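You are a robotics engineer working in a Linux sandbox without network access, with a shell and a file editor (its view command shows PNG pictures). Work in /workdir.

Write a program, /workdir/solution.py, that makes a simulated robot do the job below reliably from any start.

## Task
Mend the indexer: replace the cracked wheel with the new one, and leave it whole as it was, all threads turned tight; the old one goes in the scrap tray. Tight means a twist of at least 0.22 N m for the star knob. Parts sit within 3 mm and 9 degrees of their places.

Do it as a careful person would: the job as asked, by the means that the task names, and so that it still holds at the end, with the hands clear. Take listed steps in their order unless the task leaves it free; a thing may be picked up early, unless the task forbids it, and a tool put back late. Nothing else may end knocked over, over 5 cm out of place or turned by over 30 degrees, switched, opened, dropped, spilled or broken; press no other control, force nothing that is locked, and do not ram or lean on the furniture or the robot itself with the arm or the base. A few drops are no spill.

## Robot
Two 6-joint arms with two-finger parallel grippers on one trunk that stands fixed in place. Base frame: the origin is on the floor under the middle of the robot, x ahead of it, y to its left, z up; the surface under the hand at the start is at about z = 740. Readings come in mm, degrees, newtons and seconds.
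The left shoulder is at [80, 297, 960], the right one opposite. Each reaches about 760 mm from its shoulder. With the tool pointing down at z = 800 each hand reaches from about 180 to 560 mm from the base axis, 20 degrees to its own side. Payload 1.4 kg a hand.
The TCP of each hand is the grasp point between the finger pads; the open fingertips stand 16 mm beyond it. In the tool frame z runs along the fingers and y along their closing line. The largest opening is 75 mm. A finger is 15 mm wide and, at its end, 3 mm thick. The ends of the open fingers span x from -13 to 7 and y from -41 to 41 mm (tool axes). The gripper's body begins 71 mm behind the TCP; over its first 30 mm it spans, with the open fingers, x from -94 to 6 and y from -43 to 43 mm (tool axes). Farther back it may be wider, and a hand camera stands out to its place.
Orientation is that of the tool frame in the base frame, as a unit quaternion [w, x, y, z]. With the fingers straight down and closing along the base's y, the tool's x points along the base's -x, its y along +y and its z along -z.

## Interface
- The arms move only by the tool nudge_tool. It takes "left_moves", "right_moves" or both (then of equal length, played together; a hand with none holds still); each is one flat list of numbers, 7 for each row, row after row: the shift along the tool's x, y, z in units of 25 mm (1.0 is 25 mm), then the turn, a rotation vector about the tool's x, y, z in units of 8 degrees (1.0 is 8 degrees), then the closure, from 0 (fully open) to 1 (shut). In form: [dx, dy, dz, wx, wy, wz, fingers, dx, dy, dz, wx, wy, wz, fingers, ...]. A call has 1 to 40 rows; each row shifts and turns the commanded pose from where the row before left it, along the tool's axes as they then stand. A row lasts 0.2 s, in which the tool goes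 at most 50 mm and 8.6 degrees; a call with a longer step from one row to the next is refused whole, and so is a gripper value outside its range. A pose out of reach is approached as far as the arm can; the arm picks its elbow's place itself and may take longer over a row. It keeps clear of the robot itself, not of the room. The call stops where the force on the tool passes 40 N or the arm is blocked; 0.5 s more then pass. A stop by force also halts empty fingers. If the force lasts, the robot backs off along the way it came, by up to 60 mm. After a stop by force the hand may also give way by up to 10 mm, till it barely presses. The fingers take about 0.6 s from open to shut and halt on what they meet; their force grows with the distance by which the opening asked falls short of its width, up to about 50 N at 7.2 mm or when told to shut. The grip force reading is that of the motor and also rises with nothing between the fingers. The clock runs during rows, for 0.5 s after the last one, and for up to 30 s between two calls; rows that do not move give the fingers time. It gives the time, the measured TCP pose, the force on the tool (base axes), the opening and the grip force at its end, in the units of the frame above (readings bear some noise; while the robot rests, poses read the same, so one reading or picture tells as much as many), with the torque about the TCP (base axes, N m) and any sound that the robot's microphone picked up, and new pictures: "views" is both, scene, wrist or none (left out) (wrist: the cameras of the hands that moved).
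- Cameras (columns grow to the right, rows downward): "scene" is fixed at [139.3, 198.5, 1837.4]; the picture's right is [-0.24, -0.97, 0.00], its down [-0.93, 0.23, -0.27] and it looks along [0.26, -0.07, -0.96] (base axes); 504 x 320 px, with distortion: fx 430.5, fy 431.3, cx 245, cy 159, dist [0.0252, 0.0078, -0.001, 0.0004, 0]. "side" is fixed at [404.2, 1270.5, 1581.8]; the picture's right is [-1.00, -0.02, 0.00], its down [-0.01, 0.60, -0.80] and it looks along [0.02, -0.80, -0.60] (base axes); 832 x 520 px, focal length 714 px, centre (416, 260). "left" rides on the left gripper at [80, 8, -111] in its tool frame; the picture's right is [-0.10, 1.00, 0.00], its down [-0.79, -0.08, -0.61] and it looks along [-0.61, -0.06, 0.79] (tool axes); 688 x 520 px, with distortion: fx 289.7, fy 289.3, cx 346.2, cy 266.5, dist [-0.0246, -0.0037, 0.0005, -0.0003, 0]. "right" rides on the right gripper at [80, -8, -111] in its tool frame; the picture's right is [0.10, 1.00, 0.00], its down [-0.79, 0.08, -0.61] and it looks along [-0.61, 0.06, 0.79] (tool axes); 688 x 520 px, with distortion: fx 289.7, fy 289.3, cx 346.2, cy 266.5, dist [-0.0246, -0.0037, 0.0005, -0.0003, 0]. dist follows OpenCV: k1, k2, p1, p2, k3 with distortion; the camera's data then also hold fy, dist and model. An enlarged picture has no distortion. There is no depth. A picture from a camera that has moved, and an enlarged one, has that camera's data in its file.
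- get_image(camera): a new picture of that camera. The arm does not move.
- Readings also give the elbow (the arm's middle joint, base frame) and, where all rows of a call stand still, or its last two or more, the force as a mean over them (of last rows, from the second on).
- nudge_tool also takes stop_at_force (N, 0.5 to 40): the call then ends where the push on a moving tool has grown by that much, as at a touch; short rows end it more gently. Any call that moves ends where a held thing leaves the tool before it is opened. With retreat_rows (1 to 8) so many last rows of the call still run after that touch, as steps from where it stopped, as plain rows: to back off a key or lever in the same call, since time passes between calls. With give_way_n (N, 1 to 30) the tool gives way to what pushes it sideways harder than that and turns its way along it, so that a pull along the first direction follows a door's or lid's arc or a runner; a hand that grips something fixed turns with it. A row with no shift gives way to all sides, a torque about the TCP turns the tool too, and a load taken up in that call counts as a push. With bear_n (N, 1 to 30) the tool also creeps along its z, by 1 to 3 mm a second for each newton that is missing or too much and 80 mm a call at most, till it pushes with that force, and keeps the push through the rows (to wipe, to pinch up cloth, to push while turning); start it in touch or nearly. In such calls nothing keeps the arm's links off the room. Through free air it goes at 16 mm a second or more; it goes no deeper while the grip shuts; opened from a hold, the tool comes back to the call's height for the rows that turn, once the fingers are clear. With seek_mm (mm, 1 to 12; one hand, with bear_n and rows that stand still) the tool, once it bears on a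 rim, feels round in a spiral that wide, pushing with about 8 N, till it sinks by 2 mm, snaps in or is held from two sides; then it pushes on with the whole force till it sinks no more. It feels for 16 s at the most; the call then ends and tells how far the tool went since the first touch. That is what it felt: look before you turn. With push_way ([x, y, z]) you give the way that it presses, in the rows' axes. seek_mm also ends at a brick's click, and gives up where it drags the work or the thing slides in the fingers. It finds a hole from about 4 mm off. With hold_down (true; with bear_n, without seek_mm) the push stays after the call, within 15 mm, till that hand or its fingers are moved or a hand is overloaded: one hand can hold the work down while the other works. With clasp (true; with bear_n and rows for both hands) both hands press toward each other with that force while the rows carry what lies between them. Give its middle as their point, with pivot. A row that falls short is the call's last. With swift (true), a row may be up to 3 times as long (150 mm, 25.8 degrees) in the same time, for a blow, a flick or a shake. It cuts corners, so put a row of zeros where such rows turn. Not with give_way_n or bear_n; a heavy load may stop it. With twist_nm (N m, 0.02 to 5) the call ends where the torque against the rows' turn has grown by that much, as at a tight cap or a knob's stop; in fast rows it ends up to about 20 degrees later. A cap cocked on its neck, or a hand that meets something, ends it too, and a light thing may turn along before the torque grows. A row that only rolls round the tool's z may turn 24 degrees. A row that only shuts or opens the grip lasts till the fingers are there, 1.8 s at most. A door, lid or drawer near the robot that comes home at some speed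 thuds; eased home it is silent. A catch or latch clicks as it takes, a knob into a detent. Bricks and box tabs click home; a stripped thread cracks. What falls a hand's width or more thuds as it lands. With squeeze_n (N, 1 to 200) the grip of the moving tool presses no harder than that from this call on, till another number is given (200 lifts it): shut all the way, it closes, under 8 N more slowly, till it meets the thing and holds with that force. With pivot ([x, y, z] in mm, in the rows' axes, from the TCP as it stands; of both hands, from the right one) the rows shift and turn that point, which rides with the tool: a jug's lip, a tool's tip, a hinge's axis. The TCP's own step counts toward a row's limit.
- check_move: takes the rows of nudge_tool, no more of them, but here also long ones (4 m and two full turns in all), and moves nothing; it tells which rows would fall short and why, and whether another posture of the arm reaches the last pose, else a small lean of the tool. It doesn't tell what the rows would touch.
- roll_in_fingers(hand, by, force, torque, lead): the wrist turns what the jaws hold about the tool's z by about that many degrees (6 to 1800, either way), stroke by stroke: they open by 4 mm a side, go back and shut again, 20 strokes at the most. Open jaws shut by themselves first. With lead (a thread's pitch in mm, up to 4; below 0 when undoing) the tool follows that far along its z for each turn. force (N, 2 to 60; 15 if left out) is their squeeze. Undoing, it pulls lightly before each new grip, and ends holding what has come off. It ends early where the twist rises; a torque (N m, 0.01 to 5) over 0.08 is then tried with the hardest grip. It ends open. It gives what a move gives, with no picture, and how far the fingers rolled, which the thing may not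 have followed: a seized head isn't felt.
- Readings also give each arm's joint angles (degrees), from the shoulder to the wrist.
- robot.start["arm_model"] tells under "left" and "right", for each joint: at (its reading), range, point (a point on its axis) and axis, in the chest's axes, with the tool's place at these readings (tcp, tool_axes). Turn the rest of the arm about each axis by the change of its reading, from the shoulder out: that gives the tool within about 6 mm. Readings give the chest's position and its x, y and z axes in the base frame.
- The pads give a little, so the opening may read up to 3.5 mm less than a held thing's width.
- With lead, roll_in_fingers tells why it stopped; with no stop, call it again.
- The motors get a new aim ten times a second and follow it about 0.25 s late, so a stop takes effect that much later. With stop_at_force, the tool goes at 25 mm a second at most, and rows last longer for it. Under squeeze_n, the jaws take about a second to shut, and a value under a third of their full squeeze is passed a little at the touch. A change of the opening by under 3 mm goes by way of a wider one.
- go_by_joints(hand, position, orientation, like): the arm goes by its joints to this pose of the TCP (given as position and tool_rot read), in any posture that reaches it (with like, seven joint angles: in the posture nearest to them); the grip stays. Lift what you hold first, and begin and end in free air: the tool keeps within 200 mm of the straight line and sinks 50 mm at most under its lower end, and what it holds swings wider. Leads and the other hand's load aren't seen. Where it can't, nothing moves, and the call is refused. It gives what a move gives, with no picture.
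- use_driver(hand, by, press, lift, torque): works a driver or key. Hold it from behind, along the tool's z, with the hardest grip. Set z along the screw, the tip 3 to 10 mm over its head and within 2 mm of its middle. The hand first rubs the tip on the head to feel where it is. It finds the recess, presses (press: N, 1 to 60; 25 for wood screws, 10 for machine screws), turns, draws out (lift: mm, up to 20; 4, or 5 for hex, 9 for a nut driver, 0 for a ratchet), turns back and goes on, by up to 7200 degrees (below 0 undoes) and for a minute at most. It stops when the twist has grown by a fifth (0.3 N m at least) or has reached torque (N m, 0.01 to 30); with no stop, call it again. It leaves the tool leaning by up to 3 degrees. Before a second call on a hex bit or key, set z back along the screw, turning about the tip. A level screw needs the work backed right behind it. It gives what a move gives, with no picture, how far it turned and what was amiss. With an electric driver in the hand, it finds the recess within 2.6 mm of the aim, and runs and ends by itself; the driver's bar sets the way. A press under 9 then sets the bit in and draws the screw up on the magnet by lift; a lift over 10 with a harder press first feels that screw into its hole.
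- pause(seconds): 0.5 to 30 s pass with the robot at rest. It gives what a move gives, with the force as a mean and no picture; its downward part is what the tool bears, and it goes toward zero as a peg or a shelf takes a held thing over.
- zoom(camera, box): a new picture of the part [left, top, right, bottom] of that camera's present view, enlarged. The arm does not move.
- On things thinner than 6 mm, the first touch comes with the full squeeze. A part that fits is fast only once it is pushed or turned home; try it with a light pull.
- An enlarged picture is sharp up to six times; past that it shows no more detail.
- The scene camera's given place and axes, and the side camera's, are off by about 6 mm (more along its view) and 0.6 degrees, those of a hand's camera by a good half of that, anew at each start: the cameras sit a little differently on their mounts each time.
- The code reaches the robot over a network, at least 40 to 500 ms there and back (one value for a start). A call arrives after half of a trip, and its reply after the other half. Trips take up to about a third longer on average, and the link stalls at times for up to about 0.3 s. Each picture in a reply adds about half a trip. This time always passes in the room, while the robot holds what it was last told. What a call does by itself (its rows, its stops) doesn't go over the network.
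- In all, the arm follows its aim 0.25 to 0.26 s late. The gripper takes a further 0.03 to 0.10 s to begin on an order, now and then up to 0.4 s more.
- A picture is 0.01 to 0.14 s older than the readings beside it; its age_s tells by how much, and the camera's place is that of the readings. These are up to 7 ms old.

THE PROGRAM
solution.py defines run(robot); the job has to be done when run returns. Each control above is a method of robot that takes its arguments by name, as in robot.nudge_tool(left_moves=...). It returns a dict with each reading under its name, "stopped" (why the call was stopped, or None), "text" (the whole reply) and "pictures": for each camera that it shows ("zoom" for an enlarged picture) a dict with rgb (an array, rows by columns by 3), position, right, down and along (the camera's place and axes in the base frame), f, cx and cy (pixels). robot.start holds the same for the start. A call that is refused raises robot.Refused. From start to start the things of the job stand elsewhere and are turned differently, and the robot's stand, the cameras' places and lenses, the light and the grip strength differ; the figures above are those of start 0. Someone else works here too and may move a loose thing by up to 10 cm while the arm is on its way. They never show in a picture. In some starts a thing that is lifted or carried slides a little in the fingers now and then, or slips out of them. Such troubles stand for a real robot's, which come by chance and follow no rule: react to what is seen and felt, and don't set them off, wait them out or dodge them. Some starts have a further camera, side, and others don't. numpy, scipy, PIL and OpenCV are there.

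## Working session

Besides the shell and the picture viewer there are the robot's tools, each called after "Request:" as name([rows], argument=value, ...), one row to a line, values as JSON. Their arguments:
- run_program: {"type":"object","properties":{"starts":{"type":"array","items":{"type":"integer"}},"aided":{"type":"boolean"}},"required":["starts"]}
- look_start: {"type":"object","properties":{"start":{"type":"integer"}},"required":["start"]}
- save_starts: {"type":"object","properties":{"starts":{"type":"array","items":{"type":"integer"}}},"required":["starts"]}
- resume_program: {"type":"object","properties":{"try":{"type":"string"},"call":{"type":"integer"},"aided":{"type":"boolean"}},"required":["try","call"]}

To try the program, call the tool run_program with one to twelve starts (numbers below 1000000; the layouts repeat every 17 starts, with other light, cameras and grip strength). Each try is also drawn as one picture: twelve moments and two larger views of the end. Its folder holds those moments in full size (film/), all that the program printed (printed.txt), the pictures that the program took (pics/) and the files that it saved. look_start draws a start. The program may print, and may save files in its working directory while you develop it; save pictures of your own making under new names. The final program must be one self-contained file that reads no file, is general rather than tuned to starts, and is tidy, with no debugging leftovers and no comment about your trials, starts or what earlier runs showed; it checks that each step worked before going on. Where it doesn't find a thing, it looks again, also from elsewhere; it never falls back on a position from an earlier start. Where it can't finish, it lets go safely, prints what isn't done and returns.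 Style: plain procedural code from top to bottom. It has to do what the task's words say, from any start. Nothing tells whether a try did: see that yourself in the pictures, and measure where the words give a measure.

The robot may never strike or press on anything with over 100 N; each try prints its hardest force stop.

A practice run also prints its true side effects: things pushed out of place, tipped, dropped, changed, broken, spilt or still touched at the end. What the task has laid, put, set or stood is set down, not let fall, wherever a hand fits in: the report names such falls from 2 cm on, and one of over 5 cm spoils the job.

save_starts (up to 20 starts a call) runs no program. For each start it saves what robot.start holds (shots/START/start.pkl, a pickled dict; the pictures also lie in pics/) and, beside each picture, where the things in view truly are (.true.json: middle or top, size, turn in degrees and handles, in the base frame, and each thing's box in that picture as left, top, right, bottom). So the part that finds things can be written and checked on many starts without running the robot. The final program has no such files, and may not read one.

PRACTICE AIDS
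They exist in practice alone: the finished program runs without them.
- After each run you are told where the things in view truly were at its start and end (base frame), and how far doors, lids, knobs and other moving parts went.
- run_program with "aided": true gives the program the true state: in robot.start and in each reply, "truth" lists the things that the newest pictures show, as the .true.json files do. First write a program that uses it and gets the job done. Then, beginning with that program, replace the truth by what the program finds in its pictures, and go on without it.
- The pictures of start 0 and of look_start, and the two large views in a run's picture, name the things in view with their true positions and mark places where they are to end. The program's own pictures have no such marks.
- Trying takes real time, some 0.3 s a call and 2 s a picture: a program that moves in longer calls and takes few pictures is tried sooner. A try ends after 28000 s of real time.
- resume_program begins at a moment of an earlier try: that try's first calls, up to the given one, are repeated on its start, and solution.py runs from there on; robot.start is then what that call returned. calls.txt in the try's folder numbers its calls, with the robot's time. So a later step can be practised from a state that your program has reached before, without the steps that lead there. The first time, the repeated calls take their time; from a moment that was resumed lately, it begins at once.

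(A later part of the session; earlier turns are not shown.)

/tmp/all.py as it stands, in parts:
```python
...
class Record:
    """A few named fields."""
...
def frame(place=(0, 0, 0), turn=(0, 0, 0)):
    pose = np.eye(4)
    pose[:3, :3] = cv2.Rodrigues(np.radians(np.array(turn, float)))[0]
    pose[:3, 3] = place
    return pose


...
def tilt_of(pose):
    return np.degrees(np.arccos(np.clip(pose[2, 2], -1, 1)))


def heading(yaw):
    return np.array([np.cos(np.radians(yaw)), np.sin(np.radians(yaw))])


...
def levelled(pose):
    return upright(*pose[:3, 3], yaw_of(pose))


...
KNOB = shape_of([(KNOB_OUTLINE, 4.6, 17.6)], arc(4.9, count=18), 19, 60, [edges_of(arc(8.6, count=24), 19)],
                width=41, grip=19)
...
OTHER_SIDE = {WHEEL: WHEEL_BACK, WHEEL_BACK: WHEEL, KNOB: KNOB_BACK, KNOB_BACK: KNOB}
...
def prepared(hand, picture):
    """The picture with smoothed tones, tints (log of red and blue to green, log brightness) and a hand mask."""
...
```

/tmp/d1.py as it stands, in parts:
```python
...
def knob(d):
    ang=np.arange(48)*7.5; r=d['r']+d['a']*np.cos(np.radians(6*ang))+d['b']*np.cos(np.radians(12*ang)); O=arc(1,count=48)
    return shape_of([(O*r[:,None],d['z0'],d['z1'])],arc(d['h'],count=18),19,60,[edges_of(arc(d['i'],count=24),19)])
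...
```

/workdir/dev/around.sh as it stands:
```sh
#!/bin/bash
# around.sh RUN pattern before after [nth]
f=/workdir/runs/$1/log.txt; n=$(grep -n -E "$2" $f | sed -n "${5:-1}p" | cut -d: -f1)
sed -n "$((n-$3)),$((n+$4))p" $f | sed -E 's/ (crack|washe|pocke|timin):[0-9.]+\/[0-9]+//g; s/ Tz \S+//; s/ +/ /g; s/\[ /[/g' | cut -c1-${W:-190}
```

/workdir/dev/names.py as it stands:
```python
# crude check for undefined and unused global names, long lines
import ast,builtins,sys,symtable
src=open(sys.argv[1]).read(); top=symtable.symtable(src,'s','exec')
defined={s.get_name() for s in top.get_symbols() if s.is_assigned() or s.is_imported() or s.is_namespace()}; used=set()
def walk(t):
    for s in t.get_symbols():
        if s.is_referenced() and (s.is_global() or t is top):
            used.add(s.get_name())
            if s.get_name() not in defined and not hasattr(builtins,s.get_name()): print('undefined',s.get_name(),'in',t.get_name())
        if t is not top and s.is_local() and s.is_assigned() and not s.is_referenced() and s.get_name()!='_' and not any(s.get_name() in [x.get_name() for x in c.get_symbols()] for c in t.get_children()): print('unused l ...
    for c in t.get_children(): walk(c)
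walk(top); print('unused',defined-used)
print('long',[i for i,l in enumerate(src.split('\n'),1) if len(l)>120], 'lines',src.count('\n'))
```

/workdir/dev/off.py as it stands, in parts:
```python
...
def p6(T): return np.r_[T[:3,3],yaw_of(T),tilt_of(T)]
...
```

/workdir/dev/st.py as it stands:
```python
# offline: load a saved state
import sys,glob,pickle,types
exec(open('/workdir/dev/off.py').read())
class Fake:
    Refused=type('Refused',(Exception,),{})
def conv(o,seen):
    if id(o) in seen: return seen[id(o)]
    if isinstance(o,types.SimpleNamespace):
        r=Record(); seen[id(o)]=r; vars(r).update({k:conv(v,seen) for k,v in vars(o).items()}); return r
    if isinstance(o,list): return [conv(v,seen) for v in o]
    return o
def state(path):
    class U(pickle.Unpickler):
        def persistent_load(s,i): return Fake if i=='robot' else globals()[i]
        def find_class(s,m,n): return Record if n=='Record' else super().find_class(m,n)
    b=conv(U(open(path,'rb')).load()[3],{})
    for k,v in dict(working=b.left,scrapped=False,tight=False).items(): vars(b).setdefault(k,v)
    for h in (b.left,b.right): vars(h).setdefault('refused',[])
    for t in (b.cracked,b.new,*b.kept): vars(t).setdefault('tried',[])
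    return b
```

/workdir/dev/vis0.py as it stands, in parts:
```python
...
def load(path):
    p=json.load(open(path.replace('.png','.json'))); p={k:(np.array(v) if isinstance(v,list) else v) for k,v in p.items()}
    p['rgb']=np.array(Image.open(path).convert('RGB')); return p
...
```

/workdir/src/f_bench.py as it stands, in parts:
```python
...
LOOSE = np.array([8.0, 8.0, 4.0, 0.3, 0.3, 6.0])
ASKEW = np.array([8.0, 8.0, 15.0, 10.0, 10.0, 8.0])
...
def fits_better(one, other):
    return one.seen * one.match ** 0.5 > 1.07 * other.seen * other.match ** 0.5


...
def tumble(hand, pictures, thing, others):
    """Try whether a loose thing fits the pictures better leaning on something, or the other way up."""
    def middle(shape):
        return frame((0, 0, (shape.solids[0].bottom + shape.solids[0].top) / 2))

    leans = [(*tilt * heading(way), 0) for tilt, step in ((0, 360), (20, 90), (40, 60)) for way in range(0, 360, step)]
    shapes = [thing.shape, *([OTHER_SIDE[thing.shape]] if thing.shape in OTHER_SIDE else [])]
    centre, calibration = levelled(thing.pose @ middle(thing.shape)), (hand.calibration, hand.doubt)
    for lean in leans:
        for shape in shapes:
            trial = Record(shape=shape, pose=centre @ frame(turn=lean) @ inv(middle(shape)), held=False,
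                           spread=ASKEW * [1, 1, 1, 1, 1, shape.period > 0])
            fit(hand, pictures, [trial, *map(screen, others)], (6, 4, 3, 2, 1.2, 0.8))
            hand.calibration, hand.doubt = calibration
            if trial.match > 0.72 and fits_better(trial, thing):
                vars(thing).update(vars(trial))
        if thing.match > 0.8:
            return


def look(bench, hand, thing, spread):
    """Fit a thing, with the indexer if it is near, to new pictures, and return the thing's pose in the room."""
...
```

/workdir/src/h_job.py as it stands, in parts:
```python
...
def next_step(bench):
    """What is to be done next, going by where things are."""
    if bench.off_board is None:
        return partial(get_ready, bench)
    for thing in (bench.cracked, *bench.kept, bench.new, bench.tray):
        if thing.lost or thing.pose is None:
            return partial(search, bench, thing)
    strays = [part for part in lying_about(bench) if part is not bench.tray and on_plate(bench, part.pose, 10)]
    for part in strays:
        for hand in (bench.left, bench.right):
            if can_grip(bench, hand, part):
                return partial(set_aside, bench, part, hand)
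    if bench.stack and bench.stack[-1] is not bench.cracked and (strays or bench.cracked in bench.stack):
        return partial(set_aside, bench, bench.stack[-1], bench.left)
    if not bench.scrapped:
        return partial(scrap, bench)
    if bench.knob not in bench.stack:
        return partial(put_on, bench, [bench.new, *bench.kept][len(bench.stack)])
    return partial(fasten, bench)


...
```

View /tmp/v.png

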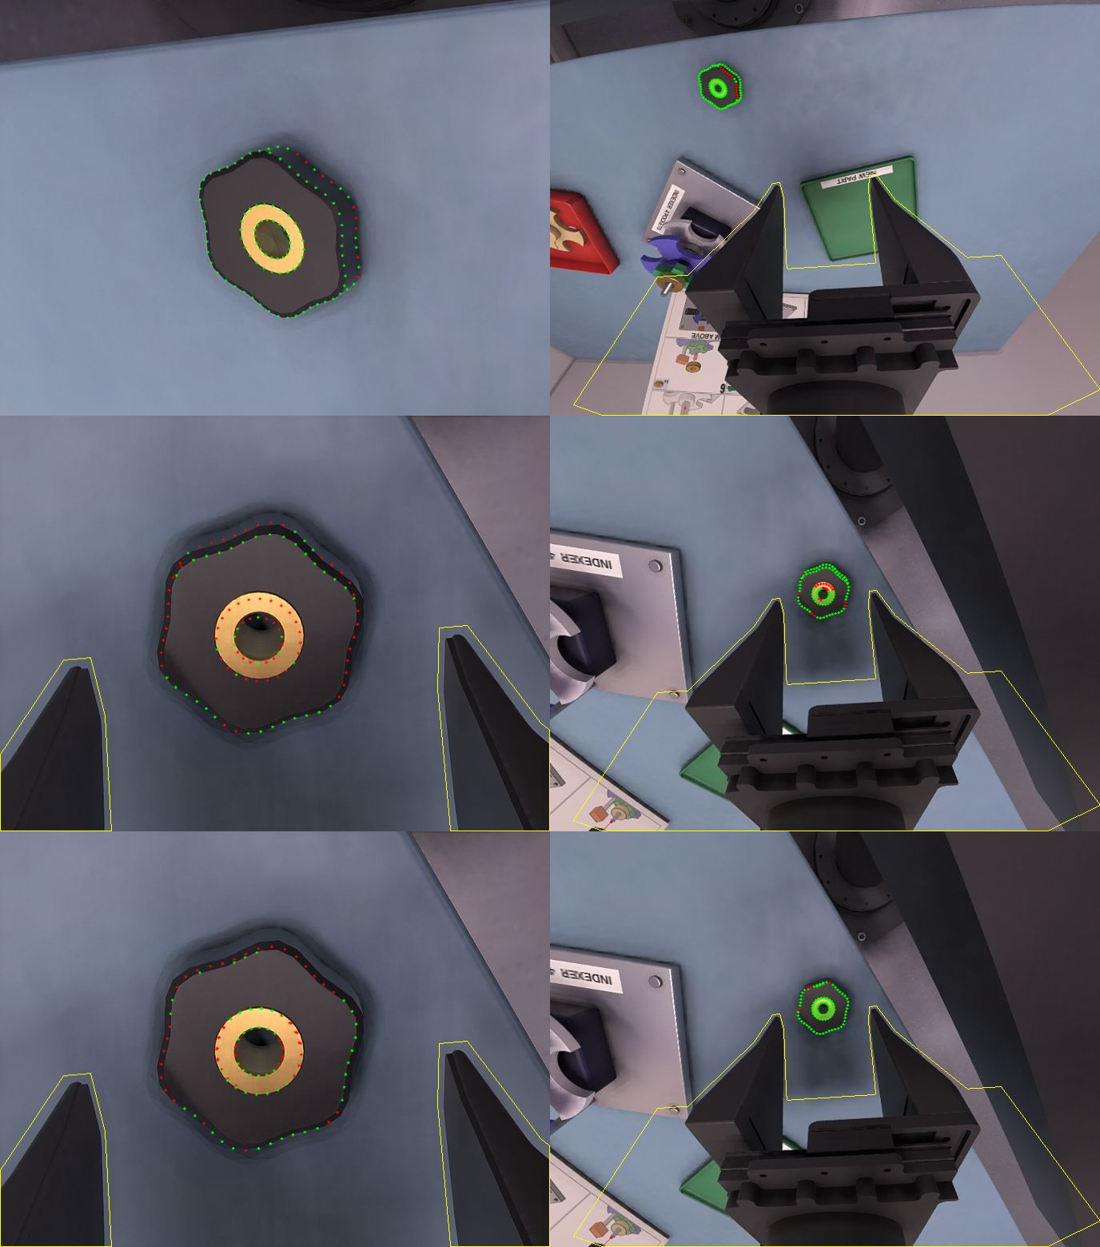

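```bash
cd /workdir; cat src/d_fit.py; cat dev/off.py; ls runs/035_start80/pics | tail -12; sed -n 575,580p runs/035_start80/calls.txt | cut -c1-200
```

```text
# ---------------------------------------------------------------- fitting edge models to pictures

def project(picture, points):
    """Pixels of points given in the camera's frame."""
    depth = np.maximum(points[..., 2], 1.0)
    x, y = points[..., 0] / depth, points[..., 1] / depth
    if picture.get("dist") is not None:
        k1, k2, p1, p2, k3 = picture["dist"]
        r2 = np.minimum(x * x + y * y, 3.0)
        gain = 1 + r2 * (k1 + r2 * (k2 + r2 * k3))
        x, y = x * gain + 2 * p1 * x * y + p2 * (r2 + 2 * x * x), y * gain + p1 * (r2 + 2 * y * y) + 2 * p2 * x * y
    return np.stack([picture["cx"] - 0.5 + picture["f"] * x,
                     picture["cy"] - 0.5 + picture.get("fy", picture["f"]) * y], -1)


def sample(image, pixels):
    pixels = pixels.astype(np.float32)
    return cv2.remap(image, pixels[..., 0], pixels[..., 1], cv2.INTER_LINEAR, borderMode=cv2.BORDER_REPLICATE)


def prepared(hand, picture):
    """The picture with smoothed tones, tints (log of red and blue to green, log brightness) and a hand mask."""
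    picture = dict(picture)
    picture["tones"] = cv2.GaussianBlur(16 * np.sqrt(picture["rgb"].astype(np.float32)), (0, 0), 0.8)
    red, green, blue = np.moveaxis(np.log((picture["tones"] / 16) ** 2 + 8), -1, 0)
    picture["tints"] = np.dstack([red - green, blue - green, (red + green + blue) / 3])
    covered = np.zeros(picture["rgb"].shape[:2], np.uint8)
    tip, knee, root = (-4, 3.5, 14), (-33, 8.5, -14), (-85, 29, -62)
    blocks = [[(x, y, z) for x in (-95, 10) for y in (-66, 66) for z in (-58, -100)]]
    for side in (1, -1):
        for levels in ((tip, knee), (knee, root)):
            blocks.append([(x, side * (hand.gap / 2 + y), z) for back, thick, z in levels
                           for x in (back, 7.5) for y in (-1, thick)])
    for block in blocks:
        corners = project(picture, carry(inv(mount_pose(hand)), block))
        cv2.fillConvexPoly(covered, cv2.convexHull(np.clip(corners, -9999, 9999).astype(np.int32)), 1)
    picture["covered"] = covered
    return picture


def photograph(hand):
    """A picture from the hand's camera, once the arm has come to rest."""
    return prepared(hand, send(hand, [hand.aim], views="wrist")["pictures"][hand.name])


def enlarge(hand, points):
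    """An enlarged picture that holds these points."""
    whole = hand.robot.start["pictures"][hand.name]
    size = np.array(whole["rgb"].shape[1::-1], float)
    pixels = np.clip(project(whole, carry(inv(camera_pose(hand)), points)), 0, size)
    half = size / 2 * np.clip((np.ptp(pixels, axis=0) / size).max(), 0.2, 0.98)
    middle = np.clip((pixels.min(0) + pixels.max(0)) / 2, half + 0.5, size - half - 0.5)
    reply = hand.robot.zoom(camera=hand.name, box=[*(middle - half).tolist(), *(middle + half).tolist()])
    return prepared(hand, reply["pictures"]["zoom"])


def hidden_by(solid, points, eye):
    rays = eye - points
    span = np.c_[solid.bottom + 0.4 - points[:, 2], solid.top - 0.4 - points[:, 2]] / (rays[:, 2:] + 1e-9)
    span = np.sort(np.clip(span, 0, 1), 1)
    along = span[:, :1] + np.diff(span) * np.linspace(0, 1, 10)
    cells = np.round((points[:, None, :2] + along[..., None] * rays[:, None, :2] - solid.corner) * 4)
    cells = np.clip(cells, 0, np.array(solid.plan.shape[::-1]) - 1).astype(int)
    return solid.plan[cells[..., 1], cells[..., 0]].any(1) & (span[:, 1] > span[:, 0])


def in_camera(hand, things, calibration=None):
    """Pose of each thing in the camera's frame; a held thing's own pose is in the tool's frame."""
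    from_tool = inv(mount_pose(hand, calibration))
    from_base = from_tool @ inv(tool_pose(hand, calibration))
    return [(from_tool if thing.held else from_base) @ thing.pose for thing in things]


def visible_edges(picture, things, poses, index):
    """Edge samples of one thing that the picture should show."""
    edges = things[index].shape.edges
    points = carry(poses[index], edges[:, :3])
    pixels = np.round(project(picture, points)).astype(int)
    height, width = picture["rgb"].shape[:2]
    shown = (points[:, 2] > 25) & (pixels > 4).all(1) & (pixels < [width - 5, height - 5]).all(1)
    if things[index].shape.solids:
        shown[shown] = picture["covered"][pixels[shown, 1], pixels[shown, 0]] == 0
        for thing, pose in zip(things, poses):
            back = inv(pose)
            for solid in thing.shape.solids:
                shown[shown] = ~hidden_by(solid, carry(back, points[shown]), back[:3, 3])
    return edges[shown]


def pixels_and_normals(picture, pose, edges):
    pixels = project(picture, carry(pose, edges[:, :3]))
    along = project(picture, carry(pose, edges[:, :3] + 0.1 * edges[:, 3:])) - pixels
    return pixels, along[..., ::-1] * [1, -1] / (norm(along, axis=-1, keepdims=True) + 1e-9)


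def nearest_edge(picture, pixels, normals, reach):
    """Distance along each normal to the likeliest edge within reach, and that edge's contrast."""
    offsets = np.arange(-np.ceil(reach) - 1, np.ceil(reach) + 1.1, 0.5)
    line = pixels[:, None] + offsets[:, None] * normals[:, None]
    sideways = (normals[:, ::-1] * [1, -1])[:, None]
    profile = sum(sample(picture["tones"], line + k * sideways) for k in (-2, 0, 2)) / 3
    slope = norm(profile[:, 2:] - profile[:, :-2], axis=2)
    left, middle, right, offsets = slope[:, :-2], slope[:, 1:-1], slope[:, 2:], offsets[2:-2]
    peaks = middle * ((middle >= left) & (middle > right))
    best = (np.arange(len(pixels)), np.argmax(np.sqrt(peaks) * np.exp(-0.85 * (offsets / reach) ** 2), 1))
    bend = np.minimum(left[best] - 2 * middle[best] + right[best], -1e-6)
    return offsets[best[1]] + np.clip(0.25 * (left[best] - right[best]) / bend, -0.5, 0.5), peaks[best]


def fit(hand, pictures, things, reaches=(3, 2, 1.2, 0.8)):
    """Adjust the hand's calibration and the things' poses, each within its spread, to the pictures.

    Each thing gets .match, the share of its visible edges that were found, and .seen, their number.
    """
    count = len(hand.calibration)
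    first = [thing.pose for thing in things]
    spread = np.concatenate([thing.spread for thing in things]).astype(float)
    free = np.r_[np.ones(count, bool), spread > 0]
    prior = np.diag(np.r_[np.zeros(count), 1 / np.maximum(spread, 1e-3) ** 2])
    prior[:count, :count] = inv(hand.doubt)
    prior = prior[np.ix_(free, free)]
    change = np.zeros(len(free))

    def poses_at(values):
        for k, thing in enumerate(things):
            own = values[count + 6 * k:][:6]
            thing.pose = first[k] @ frame(own[:3], own[3:])
        return in_camera(hand, things, hand.calibration + values[:count])

    for reach in reaches:
        nudged = [poses_at(change + 0.01 * unit) for unit in np.eye(len(free))[free]]
        poses = poses_at(change)
        misses, slopes, scales, owners, shown = [], [], [], [], np.zeros(len(things))
        for picture in pictures:
            for k, pose in enumerate(poses):
                edges = visible_edges(picture, things, poses, k)
                if len(edges) < 4:
                    continue
                per_mm = picture["f"] / carry(pose, edges[:, :3])[:, 2].mean()
                pixels, normals = pixels_and_normals(picture, pose, edges)
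                miss, contrast = nearest_edge(picture, pixels, normals, max(2.5, reach * per_mm))
                slope = [((project(picture, carry(other[k], edges[:, :3])) - pixels) * normals).sum(1) / 0.01
                         for other in nudged]
                found = contrast > 2.5
                shown[k] += len(edges)
                misses.append(miss[found])
                slopes.append(np.transpose(slope)[found])
                scales.append(np.full(found.sum(), 0.35 + 0.2 * reach * per_mm))
                owners.append(np.full(found.sum(), k))
        if not misses:
            break
        miss, slope, scale, owner = (np.concatenate(v) for v in (misses, slopes, scales, owners))
        step = np.zeros(free.sum())
        for widen in (3, 2, 1.4, 1, 1):
            weight = 1 / (1 + ((miss - slope @ step) / (widen * scale)) ** 2) ** 2 / (3 * scale) ** 2
            information = prior + slope.T @ (weight[:, None] * slope)
            step = np.linalg.solve(information, slope.T @ (weight * miss) - prior @ change[free])
        change[free] += step
    poses_at(change)
    for k, thing in enumerate(things):
        thing.seen = int((abs(miss - slope @ step) < 1.5 * scale)[owner == k].sum()) if misses else 0
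        thing.match = thing.seen / max(shown[k], 1)
    if misses:
        hand.calibration = hand.calibration + change[:count]
        hand.doubt = inv(information)[:count, :count]


def edge_tensor(tones, blur):
    """Smoothed products xx, xy and yy of the slopes of the tones."""
    sigma = max(0.5 * blur, 0.3)
    tones = cv2.GaussianBlur(tones, (0, 0), sigma)
    dx, dy = (cv2.Sobel(tones, cv2.CV_32F, *order) * (1 + sigma) / 8 for order in ((1, 0), (0, 1)))
    return cv2.GaussianBlur(np.dstack([(dx * dx).sum(2), (dx * dy).sum(2), (dy * dy).sum(2)]), (0, 0), sigma)


def edge_scores(picture, edges, poses, blur):
    """How well the edge samples lie on the picture's edges, for each of many poses in the camera."""
    tensor = edge_tensor(picture["tones"], blur)
    pixels, normals = (np.array(v) for v in zip(*[pixels_and_normals(picture, pose, edges) for pose in poses]))
    xx, xy, yy = np.moveaxis(sample(tensor, pixels), -1, 0)
    across = xx * normals[..., 0] ** 2 + 2 * xy * normals[..., 0] * normals[..., 1] + yy * normals[..., 1] ** 2
    sharp = np.sqrt(np.maximum(across, 0)) - np.sqrt(np.maximum(xx + yy - across, 0))
    return (sharp / (np.sqrt(xx + yy) + 4)).mean(1)


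def grid(*axes):
    return np.stack(np.meshgrid(*axes), -1).reshape(-1, len(axes))


def spaced(span, step):
    return step * np.arange(-(span // step), span // step + 1)


def scan(hand, picture, things, changes, spacing):
    """Give the first thing the best of several trial changes: along the tool's axes if held, else its own."""
    thing, poses = things[0], in_camera(hand, things)
    edges = visible_edges(picture, things, poses, 0)
    if len(edges) > 8:
        steps = [frame(change[:3], change[3:]) for change in changes]
        trials = [step @ thing.pose if thing.held else thing.pose @ step for step in steps]
        viewer = poses[0] @ inv(thing.pose)
        blur = 0.5 * spacing * picture["f"] / poses[0][2, 3]
        thing.pose = trials[np.argmax(edge_scores(picture, edges, [viewer @ trial for trial in trials], blur))]


def realign(hand, picture, things, pivot, changes, spacing):
    """Correct the calibration coarsely: try changes about a pivot on all things that are not held."""
    poses, edges = in_camera(hand, things), []
    for k, thing in enumerate(things):
        if not thing.held:
            own = visible_edges(picture, things, poses, k)
            edges.append(np.c_[carry(thing.pose, own[:, :3]), own[:, 3:] @ thing.pose[:3, :3].T])
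    edges, camera = np.vstack(edges), camera_pose(hand)
    if len(edges) > 20:
        views = [inv(camera) @ pivot @ frame(change[:3], change[3:]) @ inv(pivot) for change in changes]
        blur = 0.6 * spacing * picture["f"] / norm(camera[:3, 3] - edges[:, :3].mean(0))
        best = np.argmax(edge_scores(picture, edges[::2], views, blur))
        if norm(changes[best]) > spacing:
            slope = np.transpose([difference(tool_pose(hand, hand.calibration + unit) @ mount_pose(hand), camera)
                                  for unit in np.eye(len(hand.calibration))[:9]])
            gain = hand.doubt[:9, :9] @ slope.T
            hand.calibration[:9] += gain @ np.linalg.solve(slope @ gain, difference(inv(views[best]), camera))


def calibrate_camera(hand):
    """Find where the camera sits relative to the open fingers."""
    fingers = Record(shape=finger_shape(hand.gap), pose=np.eye(4), held=True, spread=np.zeros(6))
    corners = grid([6.5], [-62, 62], [32, -40])
    picture = enlarge(hand, carry(tool_pose(hand), corners))
    scan(hand, picture, [fingers], grid(spaced(6, 2), spaced(9, 1.5), spaced(14, 2), [0], [0], [0]), 1.5)
    before = hand.calibration.copy(), hand.doubt
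    hand.calibration[9:12] -= fingers.pose[:3, 3]
    fingers.pose = np.eye(4)
    fit(hand, [picture], [fingers], (2, 1.5, 1, 0.6))
    if fingers.match < 0.8:
        hand.calibration, hand.doubt = before
    return fingers.match >= 0.8


# offline helpers
import sys,glob,pickle,io
exec(''.join(open(f).read() for f in sorted(glob.glob('/workdir/src/[a-z]_*.py'))))
np.set_printoptions(precision=2,suppress=True,linewidth=220)
from PIL import Image
def load_fit(path,before=False):
    d=pickle.load(open(path,'rb')); hand=Record(**{'hue':None,**d['hand']}); hand.reply=d['reading']
    if before: hand.calibration=d['cal0']; hand.doubt=d['doubt0']
    pics=[prepared(hand,{**p,'rgb':cv2.imdecode(p['png'],1)}) for p in d['pictures']]
    return hand,pics,d['things']
def overlay(hand,picture,things,scale=1):
    im=cv2.resize(picture['rgb'],None,fx=scale,fy=scale,interpolation=cv2.INTER_CUBIC); poses=in_camera(hand,things)
    for k in range(len(things)):
        e=visible_edges(picture,things,poses,k)
        if len(e)<4: continue
        uv,n=pixels_and_normals(picture,poses[k],e); d,g=nearest_edge(picture,uv,n,3)
        for q,a,b in zip(uv,d,g): cv2.circle(im,tuple(int(t) for t in np.round(((q+.5)*scale-.5)*8)),8,(0,255,0) if abs(a)<1.2 and b>2.5 else (255,0,0),-1,cv2.LINE_AA,3)
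    return im
def mont(ims,cols,path='/tmp/m.jpg'):
    h=max(i.shape[0] for i in ims); w=max(i.shape[1] for i in ims); W=np.zeros((h*((len(ims)+cols-1)//cols),w*cols,3),np.uint8)
    for i,im in enumerate(ims): W[(i//cols)*h:][:im.shape[0],(i%cols)*w:][:,:im.shape[1]]=im
    Image.fromarray(W).save(path,quality=90)
def p6(T): return np.r_[T[:3,3],yaw_of(T),tilt_of(T)]
def load_snap(path):
    d=pickle.load(open(path,'rb')); hand,pics,_=load_fit(path); return hand,pics[0],d.get('truth')
def tpose(t): return upright(t['centre'][0],t['centre'][1],t['foot_top_z'][0],t['yaw'])
625_left.json
625_left.png
626_zoom.json
626_zoom.png
630_left.json
630_left.png
631_zoom.json
631_zoom.png
658_left.json
658_left.png
659_zoom.json
659_zoom.png
575 812.1 s nudge_tool
576 812.9 s nudge_tool
577 815.2 s nudge_tool
578 816.0 s nudge_tool
579 816.1 s zoom
580 819.8 s nudge_tool
```

```bash
cd /workdir; cat runs/035_start80/pics/578_left.json; echo; cat runs/035_start80/pics/579_zoom.json; echo; cat dev/hooks.py | head -120; df -h /workdir | tail -1; du -sh runs
```

```text
# ======== development hooks
import pickle, time as _time, sys as _sys, traceback as _tb, io as _io
from PIL import Image as _Image
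np.set_printoptions(precision=2,suppress=True,linewidth=220)
_TR={}; _B=[None]; _fit=fit; _N=[0]; _R=[None]; KEEP_PKL=True
def log(*a):
    with open('log.txt','a') as f: print(*a,file=f)
def _overlay(hand,picture,things):
    im=picture['rgb'].copy(); poses=in_camera(hand,things)
    for k in range(len(things)):
        e=visible_edges(picture,things,poses,k)
        if len(e)<4: continue
        uv,n=pixels_and_normals(picture,poses[k],e); d,g=nearest_edge(picture,uv,n,3)
        for q,a,b in zip(uv,d,g): cv2.circle(im,tuple(int(t) for t in np.round(q*8)),8,(0,255,0) if abs(a)<1.2 and b>2.5 else (255,0,0),-1,cv2.LINE_AA,3)
    cs,_=cv2.findContours(picture['covered'],cv2.RETR_LIST,cv2.CHAIN_APPROX_SIMPLE); cv2.drawContours(im,cs,-1,(255,255,0),1)
    return im
def _who():
    f=_sys._getframe(2); out=[]
    while f and len(out)<4:
        n=f.f_code.co_name
        if n in('keep_trying','run'): break
        if n not in('send','follow','_follow','g','<listcomp>','wrapped'): out.append(n)
        f=f.f_back
    return '<'.join(out)
def _err(hand,t):
    n={'washer':'clamp washer','spacer':'wheel spacer','indexer':'indexer base'}.get(getattr(t,'name',0),getattr(t,'name',0))
    if n not in _TR or 'indexer base' not in _TR or _TR[n][0]<hand.robot.n-2 or _B[0].base.pose is None: return ''
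    T=_TR[n][1]; P=placed(hand,t)
    if n!='indexer base': P=tpose(_TR['indexer base'][1])@inv(_B[0].base.pose)@P
    return f"ERR {(carry(P,[0,0,t.shape.height/2])-T['centre']).round(1)} {wrap(yaw_of(P)-T['yaw'],t.shape.period) if t.shape.period else 0:.1f} true tilt {T['tilt']}"
def fit(hand,pictures,things,*a,**k):
    pre=[t.pose for t in things]; cal0=hand.calibration.copy(); d0=hand.doubt; T0=tool_pose(hand)
    _fit(hand,pictures,things,*a,**k); _N[0]+=1; t0=things[0]
    log(f'  fit{_N[0]} {_who()} dT',difference(tool_pose(hand),T0),' '.join(f'{getattr(t,"name","fingers")[:5]}:{t.match:.2f}/{t.seen}' for t in things if t.seen or t is t0),p6(placed(hand,t0)),*(['in',t0.pose[:3,3]] if t0.held else []),_err(hand,t0))
    _Image.fromarray(np.hstack([cv2.resize(_overlay(hand,p,things),(688,520)) for p in pictures])).save(f'fit{_N[0]:03d}.jpg',quality=80)
    if KEEP_PKL: pickle.dump(dict(hand={k:v for k,v in vars(hand).items() if k not in('robot','reply','load')},cal0=cal0,doubt0=d0,reading={k:v for k,v in hand.reply.items() if k!='pictures'},
        pictures=[{**{k:v for k,v in p.items() if k not in('tones','covered','rgb','tints')},'png':cv2.imencode('.jpg',p['rgb'],[1,97,cv2.IMWRITE_JPEG_SAMPLING_FACTOR,cv2.IMWRITE_JPEG_SAMPLING_FACTOR_444])[1]} for p in pictures],
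        things=[dict(name=getattr(t,'name','fingers'),pre=p,pose=t.pose,held=t.held,spread=t.spread,match=t.match) for t,p in zip(things,pre)]),open(f'fit{_N[0]:03d}.pkl','wb'))
def p6(T): return np.r_[T[:3,3],yaw_of(T),tilt_of(T)]
def truth(r): return {t['name']:t for t in r['truth'] if 'centre' in t}
def tpose(t): return upright(t['centre'][0],t['centre'][1],t['foot_top_z'][0],t['yaw'])
def extra(r): return [l for l in r['text'].split('\n') if l.strip() and not l.startswith(('left_','right_','chest','time_s','left joints','right joints'))]
_send=send
def send(hand,aims,**o):
    try: return _send(hand,aims,**o)
    finally:
        r=hand.reply;h=hand.name;T=tool_pose(hand)
        if 'views' not in o: log(f'c{hand.robot.n} t={r["time_s"]} {h[0]} {_who()}',T[:3,3].round(1),f'yaw {facing(T):.0f} lean {180-tilt_of(T):.1f} F',r[h+'_ft_force'],'Tz',r[h+'_ft_torque'][2],'gap',hand.gap,r['stopped'] or '',*[x for x in extra(r) if not r['stopped'] or r['stopped'] not in x])
_sightings=sightings
def sightings(hand,picture,thing,level,near,span):
    f=_sightings(hand,picture,thing,level,near,span); log('  sightings',thing.name,level,*[f'{s:.2f}@{p[:2,3].round()}' for s,p in f]); return f
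MOST_CALLS=[850]
class _Enough(Exception): pass
class Counted:
    def __init__(s,robot,n=0): s._r=robot; s.n=n; s.start=robot.start; s.Refused=robot.Refused
    def __getattr__(s,k):
        f=getattr(s._r,k)
        def g(**kw):
            s.n+=1
            if s.n>MOST_CALLS[0]: raise _Enough()
            r=f(**kw)
            if r.get('truth') and r.get('pictures'): _TR.update({t['name']:(s.n,t) for t in r['truth'] if 'centre' in t})
            return r
        return g
_CONST=['Record','BASE','WHEEL','SPACER','CAM','WASHER','KNOB','TRAY','WHEEL_BACK','KNOB_BACK','PURPLE','RED','GREEN','BRASS','TAN','WHITE','GREY','BLACK']
class _P(pickle.Pickler):
    def persistent_id(s,o):
        if isinstance(o,Counted): return 'robot'
        for c in _CONST:
            if o is globals()[c]: return c
def save_state(bench,k):
    R=bench.left.robot
    with open(f'state{k}.pkl','wb') as f: _P(f).dump((R.n,_N[0],R.start,bench))
    log('STATE',k,'call',R.n)
def load_state(robot,path):
    R=Counted(robot)
    class U(pickle.Unpickler):
        def persistent_load(s,i): return R if i=='robot' else globals()[i]
    R.n,_N[0],R.start,bench=U(open(path,'rb')).load()
    for h in (bench.left,bench.right): vars(h).setdefault('refused',[])
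    return bench
def snap(tag,hand,picture,**more):
    pickle.dump(dict(hand={k:v for k,v in vars(hand).items() if k not in('robot','reply','load')},reading={k:v for k,v in hand.reply.items() if k!='pictures'},things=[],
        pictures=[{**{k:v for k,v in picture.items() if k not in('tones','covered','rgb','tints')},'png':cv2.imencode('.png',picture['rgb'])[1]}],**more),open(f'{tag}.pkl','wb'))
_Tinit=Trouble.__init__
def _ti(s,*a): log('TROUBLE',*a); Exception.__init__(s,*a)
Trouble.__init__=_ti
_next=next_step; _K=[0]; MOST_STEPS=45; SETBACKS=4; STOP=[lambda bench,step:False]
def next_step(bench):
    _B[0]=bench; save_state(bench,_K[0]); _K[0]+=1; step=_next(bench)
    log('=====',step.func.__name__,*[a.name for a in step.args[1:]],'cpu',round(_time.process_time()))
    if STOP[0](bench,step): bench.tight=True; return lambda:print('stopped early')
    return step
_run=run
def run(robot):
    try: _run(Counted(robot))
    except _Enough: print('CALL BUDGET USED UP')
DROPS=[0,0.0]; _rng=np.random.default_rng(int(_time.time()*1e6)%2**31); _send2=send
def send(hand,aims,**o):
    who=_who()
    if hand.load and DROPS[0] and len(aims)>4 and not o and who.startswith(('travel','move<rise','move<set_down')) and tool_pose(hand)[2,3]>(CLEAR-30 if who.startswith('move<set') else 0) and _rng.random()<DROPS[1]*(1 if who.startswith('travel') else 0.35):
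        k=int(_rng.integers(1,len(aims)-1)); part=hand.load; DROPS[0]-=1
        _send2(hand,aims[:k]); hand.closure=1-(part.shape.width+10)/75
        _send2(hand,aims[k:k+4]); hand.closure=1.0
        try: _send2(hand,[hand.aim])
        finally:
            _time.sleep(2); r=hand.robot.get_image(camera='scene'); n={'washer':'clamp washer','spacer':'wheel spacer'}.get(part.name,part.name); T=truth(r)
            log('DROP',part.name,who,'tcp off shaft',round(off_shaft(_B[0],tool_pose(hand))),*(['in base',carry(inv(tpose(T['indexer base'])),T[n]['centre']).round(),'tilt',T[n]['tilt']] if n in T and 'indexer base' in T else ['unseen']))
    return _send2(hand,aims,**o)
_pause=take_reading
def take_reading(hand,reply):
    if _sys._getframe(1).f_code.co_name=='turn_down': log('   pause T',reply[hand.name+'_ft_torque'])
    return _pause(hand,reply)
_follow=follow
def follow(hand,path,free=True,**o):
    j0,a0,f0=hand.joints,hand.aim,hand.friction; r=_follow(hand,path,free,**o)
    with open('follow.txt','a') as f: print(hand.robot.n,hand.name[0],int(free),len(path),*np.round(np.r_[j0,a0,f0,path[-1],hand.joints,hand.aim],3),file=f)
    return r
/dev/vda        252G  6.3G   75G   8% /
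4.9G	runscat: runs/035_start80/pics/578_left.json: No such file or directory
cat: runs/035_start80/pics/579_zoom.json: No such file or directory
```

```bash
cd /workdir; cat runs/035_start80/pics/630_left.json; echo; cat runs/035_start80/pics/631_zoom.json; echo; grep -E "^57[5-7] " runs/035_start80/follow.txt; for d in runs/034*; do rm -rf $d/fit*.jpg $d/pics; done; du -sh runs; ls runs/035_start80/pics | wc -l
```

```text
{"position": [185.8, 111.8, 925.5], "right": [-0.7912, 0.608, -0.067], "down": [0.5252, 0.7314, 0.435], "along": [0.3134, 0.309, -0.8979], "f": 289.7, "cx": 346.2, "cy": 266.5, "fy": 289.3, "dist": [-0.0246, -0.0037, 0.0005, -0.0003, 0], "model": "radial", "age_s": 0.041}
{"position": [185.8, 111.8, 925.5], "right": [-0.7912, 0.608, -0.067], "down": [0.5253, 0.7314, 0.435], "along": [0.3134, 0.309, -0.8979], "f": 1128.6, "cx": 340.7, "cy": 447.0, "age_s": 0.034}
575 l 1 13 7.863 -1.524 120.633 58.705 89.102 5.358 8.011 -2.489 120.014 59.049 89.033 5.508 0.355 0.952 0.731 0.691 0.659 0.566 21.164 -9.534 131.051 57.796 77.421 78.838 20.755 -9.163 130.566 57.666 77.695 77.797 21.232 -10.227 131.442 57.047 76.954 78.675
577 l 1 7 20.804 -9.339 130.762 57.551 77.705 78.628 21.232 -10.227 131.442 57.047 76.954 78.675 0.416 1.008 0.803 0.671 0.7 0.722 21.164 7.498 145.891 25.923 77.421 78.838 21.51 7.609 146.122 26.07 77.461 79.145 21.736 8.584 146.857 25.355 76.739 78.838
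4.9G	runs
478
```

```bash
cd /workdir; cat > dev/t80.py <<'E'
import json,time
exec(open('/workdir/dev/st.py').read())
R='runs/035_start80/'
def pic(hand,n):
    d=json.load(open(R+f'pics/{n}.json')); d['rgb']=np.array(Image.open(R+f'pics/{n}.png').convert('RGB')); return prepared(hand,d)
_fit=fit
def fit(hand,pictures,things,*a):
    _fit(hand,pictures,things,*a); t=things[0]
    if V: print('   ','KNOB' if t.shape is KNOB else 'BACK',round(t.match,2),t.seen,p6(t.pose))
rng=np.random.default_rng(0)
for k in range(6):
    V=k==0 and len(sys.argv)>1
    b=state(R+'state18.pkl'); h=b.left; h.joints=np.array([21.51,7.609,146.122,26.07,77.461,79.145]); h.gap=58.5
    drift=np.r_[np.full(6,0.03+0.005*40),np.full(3,0.15+0.02*40),np.zeros(6)]; h.doubt=h.doubt+2*np.diag(drift**2)
    photograph=lambda hand:pic(hand,'630_left'); enlarge=lambda hand,p:pic(hand,'631_zoom')
    if k: b.knob.pose=frame(rng.normal(0,1.5,3))@b.knob.pose
    t=time.time(); look(b,h,b.knob,LOOSE); t=time.time()-t
    print('KNOB' if b.knob.shape is KNOB else 'BACK',round(b.knob.match,2),b.knob.seen,p6(b.knob.pose),round(t,1))
E
python3 dev/t80.py v
```

```text
    KNOB 0.57 124 [230.6  152.58 736.    44.63   0.04]
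    KNOB 0.6 130 [230.21 152.34 736.67  44.83   0.04]
    KNOB 0.76 161 [232.26 155.19 732.77  44.93  10.4 ]
    BACK 0.8 172 [232.41 154.37 737.91  43.49  14.12]
    KNOB 0.69 156 [229.04 156.26 734.09  46.29  12.63]
    BACK 0.73 165 [231.13 155.8  736.81  45.03  14.32]
    KNOB 0.66 145 [229.8  151.42 734.06  44.99   2.92]
    BACK 0.52 123 [230.14 152.66 738.61  45.35   2.1 ]
    KNOB 0.76 165 [234.06 151.71 735.68  44.33  13.54]
    BACK 0.85 204 [232.54 151.83 742.2   45.14  13.17]
BACK 0.85 204 [232.54 151.83 742.2   45.14  13.17] 0.5
BACK 0.85 203 [232.9  151.86 741.82  45.77  13.05] 0.4
KNOB 0.96 207 [228.56 150.57 742.47  44.95   0.02] 0.2
BACK 0.83 185 [233.48 154.07 737.22  43.02  15.38] 0.4
KNOB 0.96 207 [228.22 151.21 740.64  44.92   0.02] 0.1
KNOB 0.95 206 [227.65 151.53 739.88  44.9    0.02] 0.1
```

```bash
cd /workdir; cat > /tmp/e.py <<'E'
import sys; sys.path.insert(0,'dev'); from ed import *
rep('f_bench','''    leans = [(*tilt * heading(way), 0) for tilt, step in ((0, 360), (20, 90), (40, 60)) for way in range(0, 360, step)]
    shapes = [thing.shape, *([OTHER_SIDE[thing.shape]] if thing.shape in OTHER_SIDE else [])]
    centre, calibration = levelled(thing.pose @ middle(thing.shape)), (hand.calibration, hand.doubt)
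    for lean in leans:
        for shape in shapes:
            trial = Record(shape=shape, pose=centre @ frame(turn=lean) @ inv(middle(shape)), held=False,
                           spread=ASKEW * [1, 1, 1, 1, 1, shape.period > 0])
            fit(hand, pictures, [trial, *map(screen, others)], (6, 4, 3, 2, 1.2, 0.8))
            hand.calibration, hand.doubt = calibration
            if trial.match > 0.72 and fits_better(trial, thing):
                vars(thing).update(vars(trial))
        if thing.match > 0.8:
            return
''','''    def trial_fit(shape, pose, spread, reaches):
        trial = Record(shape=shape, pose=pose, held=False, spread=spread * [1, 1, 1, 1, 1, shape.period > 0])
        fit(hand, pictures, [trial, *map(screen, others)], reaches)
        hand.calibration, hand.doubt = calibration
        return trial

    leans = [(*tilt * heading(way), 0) for tilt, step in ((0, 360), (20, 90), (40, 60)) for way in range(0, 360, step)]
    shapes = [thing.shape, *([OTHER_SIDE[thing.shape]] if thing.shape in OTHER_SIDE else [])]
    centre, calibration = levelled(thing.pose @ middle(thing.shape)), (hand.calibration, hand.doubt)
    for lean in leans:
        for shape in shapes:
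            trial = trial_fit(shape, centre @ frame(turn=lean) @ inv(middle(shape)), ASKEW, (6, 4, 3, 2, 1.2, 0.8))
            if trial.match > 0.72 and fits_better(trial, thing):
                vars(thing).update(vars(trial))
        if thing.match > 0.8:
            break
    if tilt_of(thing.pose) > 4:  # a lean must also fit better than lying flat with the top in the same place
        top = frame((0, 0, thing.shape.height))
        flat = trial_fit(shapes[0], levelled(thing.pose @ top) @ inv(top), LOOSE, (2, 1.2, 0.8))
        if not fits_better(thing, flat):
            vars(thing).update(vars(flat))
''')
rep('h_job','''        return partial(scrap, bench)
    if bench.knob not in''','''        return partial(scrap, bench)
    if strays:
        return partial(set_aside, bench, strays[0], bench.left)
    if bench.knob not in''')
E
python3 /tmp/e.py; sed -i 's/range(6)/range(16)/' dev/t80.py; python3 dev/t80.py
```

```text
KNOB 0.96 207 [228.17 150.18 743.74  44.96   0.03] 0.5
KNOB 0.96 207 [228.52 150.43 743.17  44.85   0.02] 0.5
KNOB 0.96 207 [228.56 150.57 742.47  44.95   0.02] 0.2
KNOB 0.95 207 [228.35 150.74 741.05  44.84   0.01] 0.4
KNOB 0.96 207 [228.22 151.21 740.64  44.92   0.02] 0.1
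KNOB 0.95 206 [227.65 151.53 739.88  44.9    0.02] 0.1
KNOB 0.96 207 [227.98 150.31 742.7   44.89   0.03] 0.5
KNOB 0.95 206 [228.16 151.09 740.98  44.91   0.02] 0.2
KNOB 0.96 207 [228.56 150.8  740.84  44.91   0.02] 0.2
KNOB 0.95 206 [228.56 150.1  742.74  44.87   0.02] 0.5
KNOB 0.96 207 [227.95 150.31 743.11  44.89   0.03] 0.5
KNOB 0.96 207 [228.1  150.06 743.73  44.94   0.03] 0.5
KNOB 0.95 206 [228.35 150.66 741.32  44.89   0.02] 0.2
BACK 0.79 185 [235.05 155.01 739.17  43.72  20.46] 0.9
KNOB 0.96 207 [228.69 150.47 741.29  44.9    0.01] 0.2
KNOB 0.96 207 [228.57 150.67 741.35  44.87   0.01] 0.4
```

```bash
cd /workdir; grep -n -E "=====|TROUBLE|NEAR" runs/035_start108/log.txt | cut -c1-200 | tail -22;  W=200 dev/around.sh 035_start108 "NEAR BEAM" 0 50 | grep -v "^ fit" | tail -32
```

```text
196:===== set_aside spacer left cpu 19
221:===== scrap cpu 20
251:===== put_on new wheel cpu 22
281:===== put_on spacer cpu 23
309:===== put_on pocket wheel cpu 25
310:===== NEAR BEAM
339:TROUBLE the left hand falls short of [199. 301. 814.]
343:===== put_on pocket wheel cpu 26
371:TROUBLE the pocket wheel is not where it was
374:===== search pocket wheel cpu 28
439:===== put_on pocket wheel cpu 33
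442:TROUBLE the left hand falls short of [189. 290. 797.]
446:===== put_on pocket wheel cpu 33
453:TROUBLE the right hand cannot get at the pocket wheel
455:===== put_on pocket wheel cpu 34
456:TROUBLE the right hand cannot get at the pocket wheel
458:===== put_on pocket wheel cpu 34
459:TROUBLE the right hand cannot get at the pocket wheel
461:===== put_on pocket wheel cpu 34
462:TROUBLE the right hand cannot get at the pocket wheel
464:===== put_on pocket wheel cpu 34
465:TROUBLE the right hand cannot get at the pocket wheel
===== NEAR BEAM
c336 t=558.6 l move<rise<go_over<near_beam [374.6 224.6 914.5] yaw -74 lean 1.6 F [0.7, 1.1, -3.0] gap 47.0 
c337 t=561.6 l travel<go_over<near_beam<worked [222.4 165.2 966.1] yaw -40 lean 0.6 F [4.0, -1.6, 1.5] gap 47.0 
c339 t=566.0 l travel<go_over<near_beam<worked [258.5 371.7 964.4] yaw 20 lean 0.2 F [0.4, 0.0, 0.3] gap 47.0 
c341 t=570.5 l travel<go_over<pick<near_beam [264.3 648.1 913.5] yaw -14 lean 23.7 F [-5.6, -5.9, -0.7] gap 47.0 
c342 t=572.6 l set_gap<pick<near_beam<worked [265.1 647.9 914.3] yaw -15 lean 23.8 F [0.6, 1.0, 0.4] gap 51.7 
c343 t=574.9 l move<pick<near_beam<worked [278.2 666.3 814.1] yaw -15 lean 24.0 F [-5.8, -7.3, 1.4] gap 51.7 
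c346 t=578.3 l move<settle<pick<near_beam [277.1 667.2 792.6] yaw -14 lean 23.6 F [0.9, -0.5, 2.7] gap 51.7 
c347 t=579.9 l move<pick<near_beam<worked [276.2 665.6 776.3] yaw -15 lean 24.0 F [-5.9, -5.4, 2.0] gap 51.7 
c350 t=582.7 l move<settle<pick<near_beam [277.2 666.2 772.7] yaw -15 lean 23.8 F [0.3, 0.7, 2.2] gap 51.7 
c351 t=584.4 l set_gap<grasp<pick<near_beam [276.1 666.5 771. ] yaw -15 lean 24.3 F [-0.7, -0.4, 1.7] gap 32.9 
c352 t=588.8 l move<rise<lift<pick [265.1 649. 907.4] yaw -15 lean 24.6 F [-1.5, 0.6, -3.1] gap 32.9 
c355 t=594.1 l travel<go_over<near_beam<worked [200.1 307.5 914.4] yaw 30 lean 22.1 F [3.1, 2.2, -1.5] gap 32.4 
c356 t=596.7 l move<set_down<near_beam<worked [195.6 300.7 802.6] yaw 31 lean 25.3 F [4.6, 2.6, 18.1] gap 32.8 
c359 t=600.5 l move<set_down<near_beam<worked [192.8 302.4 791.6] yaw 29 lean 6.1 F [-3.0, 0.1, 1.7] gap 32.4 stopped in row 8 (left hand): the force on the tool passed its limit at 40 N (the readings
c360 t=602.9 l move<set_down<near_beam<worked [189.9 301.7 787.6] yaw 29 lean 6.2 F [7.0, 6.7, 37.8] gap 32.6 stops so far: 1, the hardest at 40 N
c361 t=605.6 l move<set_down<near_beam<worked [190. 301.7 784.4] yaw 29 lean 6.2 F [5.9, 4.8, 36.9] gap 32.9 stops so far: 1, the hardest at 40 N
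c362 t=608.2 l move<set_down<near_beam<worked [190.1 301.3 781.8] yaw 29 lean 6.1 F [5.5, 5.0, 37.3] gap 32.9 stops so far: 1, the hardest at 40 N
c363 t=610.8 l move<set_down<near_beam<worked [195.4 301.3 776.6] yaw 29 lean 4.9 F [-0.2, 0.1, -2.2] gap 31.5 stopped in row 9 (left hand): the force on the tool passed its limit at 40 N (the reading
c364 t=613.2 l move<set_down<near_beam<worked [194.9 301.4 768.2] yaw 29 lean 4.0 F [4.4, 6.8, 26.5] gap 30.7 stops so far: 2, the hardest at 40 N
c365 t=614.2 l let_go<set_down<near_beam<worked [196. 300.8 770.5] yaw 29 lean 4.3 F [0.3, -0.3, -3.6] gap 31.0 stops so far: 2, the hardest at 40 N
c366 t=615.4 l set_gap<let_go<set_down<near_beam [192. 300.2 771.4] yaw 29 lean 5.2 F [0.0, 1.3, -3.1] gap 52.0 stops so far: 2, the hardest at 40 N
TROUBLE the left hand falls short of [199. 301. 814.]
c367 t=616.6 l move<set_down<near_beam<worked [195.4 300.5 791.7] yaw 29 lean 5.3 F [-0.4, -0.1, -3.2] gap 52.0 left hand out of reach, approached as far as the arm can: row 2 (row 2: the arm would me
c368 t=619.4 l move<rise<recover<worked [196.9 299.9 919.7] yaw 29 lean 4.7 F [0.4, -2.1, -2.4] gap 51.8 stops so far: 2, the hardest at 40 N
STATE 10 call 368
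===== put_on pocket wheel cpu 26
c369 t=621.8 l travel<go_over<pick<put_on [188. 296. 912.5] yaw -1 lean 24.9 F [-4.1, 1.9, -1.1] gap 51.8 stops so far: 2, the hardest at 40 N
c370 t=622.8 l set_gap<pick<put_on<worked [187.9 296.1 912.7] yaw -1 lean 25.0 F [-4.9, 2.0, 0.0] gap 51.8 stops so far: 2, the hardest at 40 N
c371 t=625.0 l move<pick<put_on<worked [185.1 295.2 811.6] yaw -1 lean 24.7 F [0.8, 1.3, 2.1] gap 51.8 stops so far: 2, the hardest at 40 N
```

```bash
cd /workdir; grep -h "let_go<set_down<park" runs/035_start*/log.txt | grep -v set_gap | awk '{print $5,$6,$7}' | tr -d '[' | awk '{printf "%d,%d ",$1,$2}' | fold -w 200; echo; cat src/[a-z]_*.py > solution.py; cp solution.py /tmp/all.py; python3 dev/names.py /tmp/all.py; awk 'length>120' solution.py | wc -l; rm -rf dev/old/src_036; cp -r src dev/old/src_036; for d in runs/035*; do [ $d = runs/035_start80 ] || rm -rf $d/fit*.jpg $d/pics; done; du -sh runs
```

```text
505,340 300,367 511,258 273,667 359,369 482,379 300,347 273,268 283,641 419,376 292,344 360,220 419,282 502,299 403,398 344,299 358,-25 412,284 475,184 307,247 292,-56 270,161 283,319 469,145 271,143 
287,402 407,456 530,268 509,187 303,400 471,147 490,254 307,247 372,280 281,-44 436,271 318,260 314,261 460,147 308,248 404,189 310,344 347,215 307,336 414,190 408,188 330,239 479,206 402,228 339,351 
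529,160 471,202 471,327 386,340 308,312 272,403 310,244 317,311 403,345 404,342 484,218 471,298 494,143 276,586 434,204 358,241 351,242 355,224 438,283 355,316 529,271 412,235 530,270 412,235 375,375 
372,371 372,372 372,370 372,371 372,372 464,162 375,226 308,267 474,262 412,185 534,74 378,232 382,227 
unused local __init__ Record
unused local along edges_of
unused local ones edges_of
unused local side prepared
unused local from_base in_camera
unused local viewer scan
unused local orange sight_indexer
unused local pose sight_indexer
unused local twins sight
unused local in_tray clearance
unused local rim overhung
unused local start grip_knob
unused local knob turn_knob
unused local middle places_in_tray
unused {'run'}
long [] lines 1756
0
3.5G	runs
```

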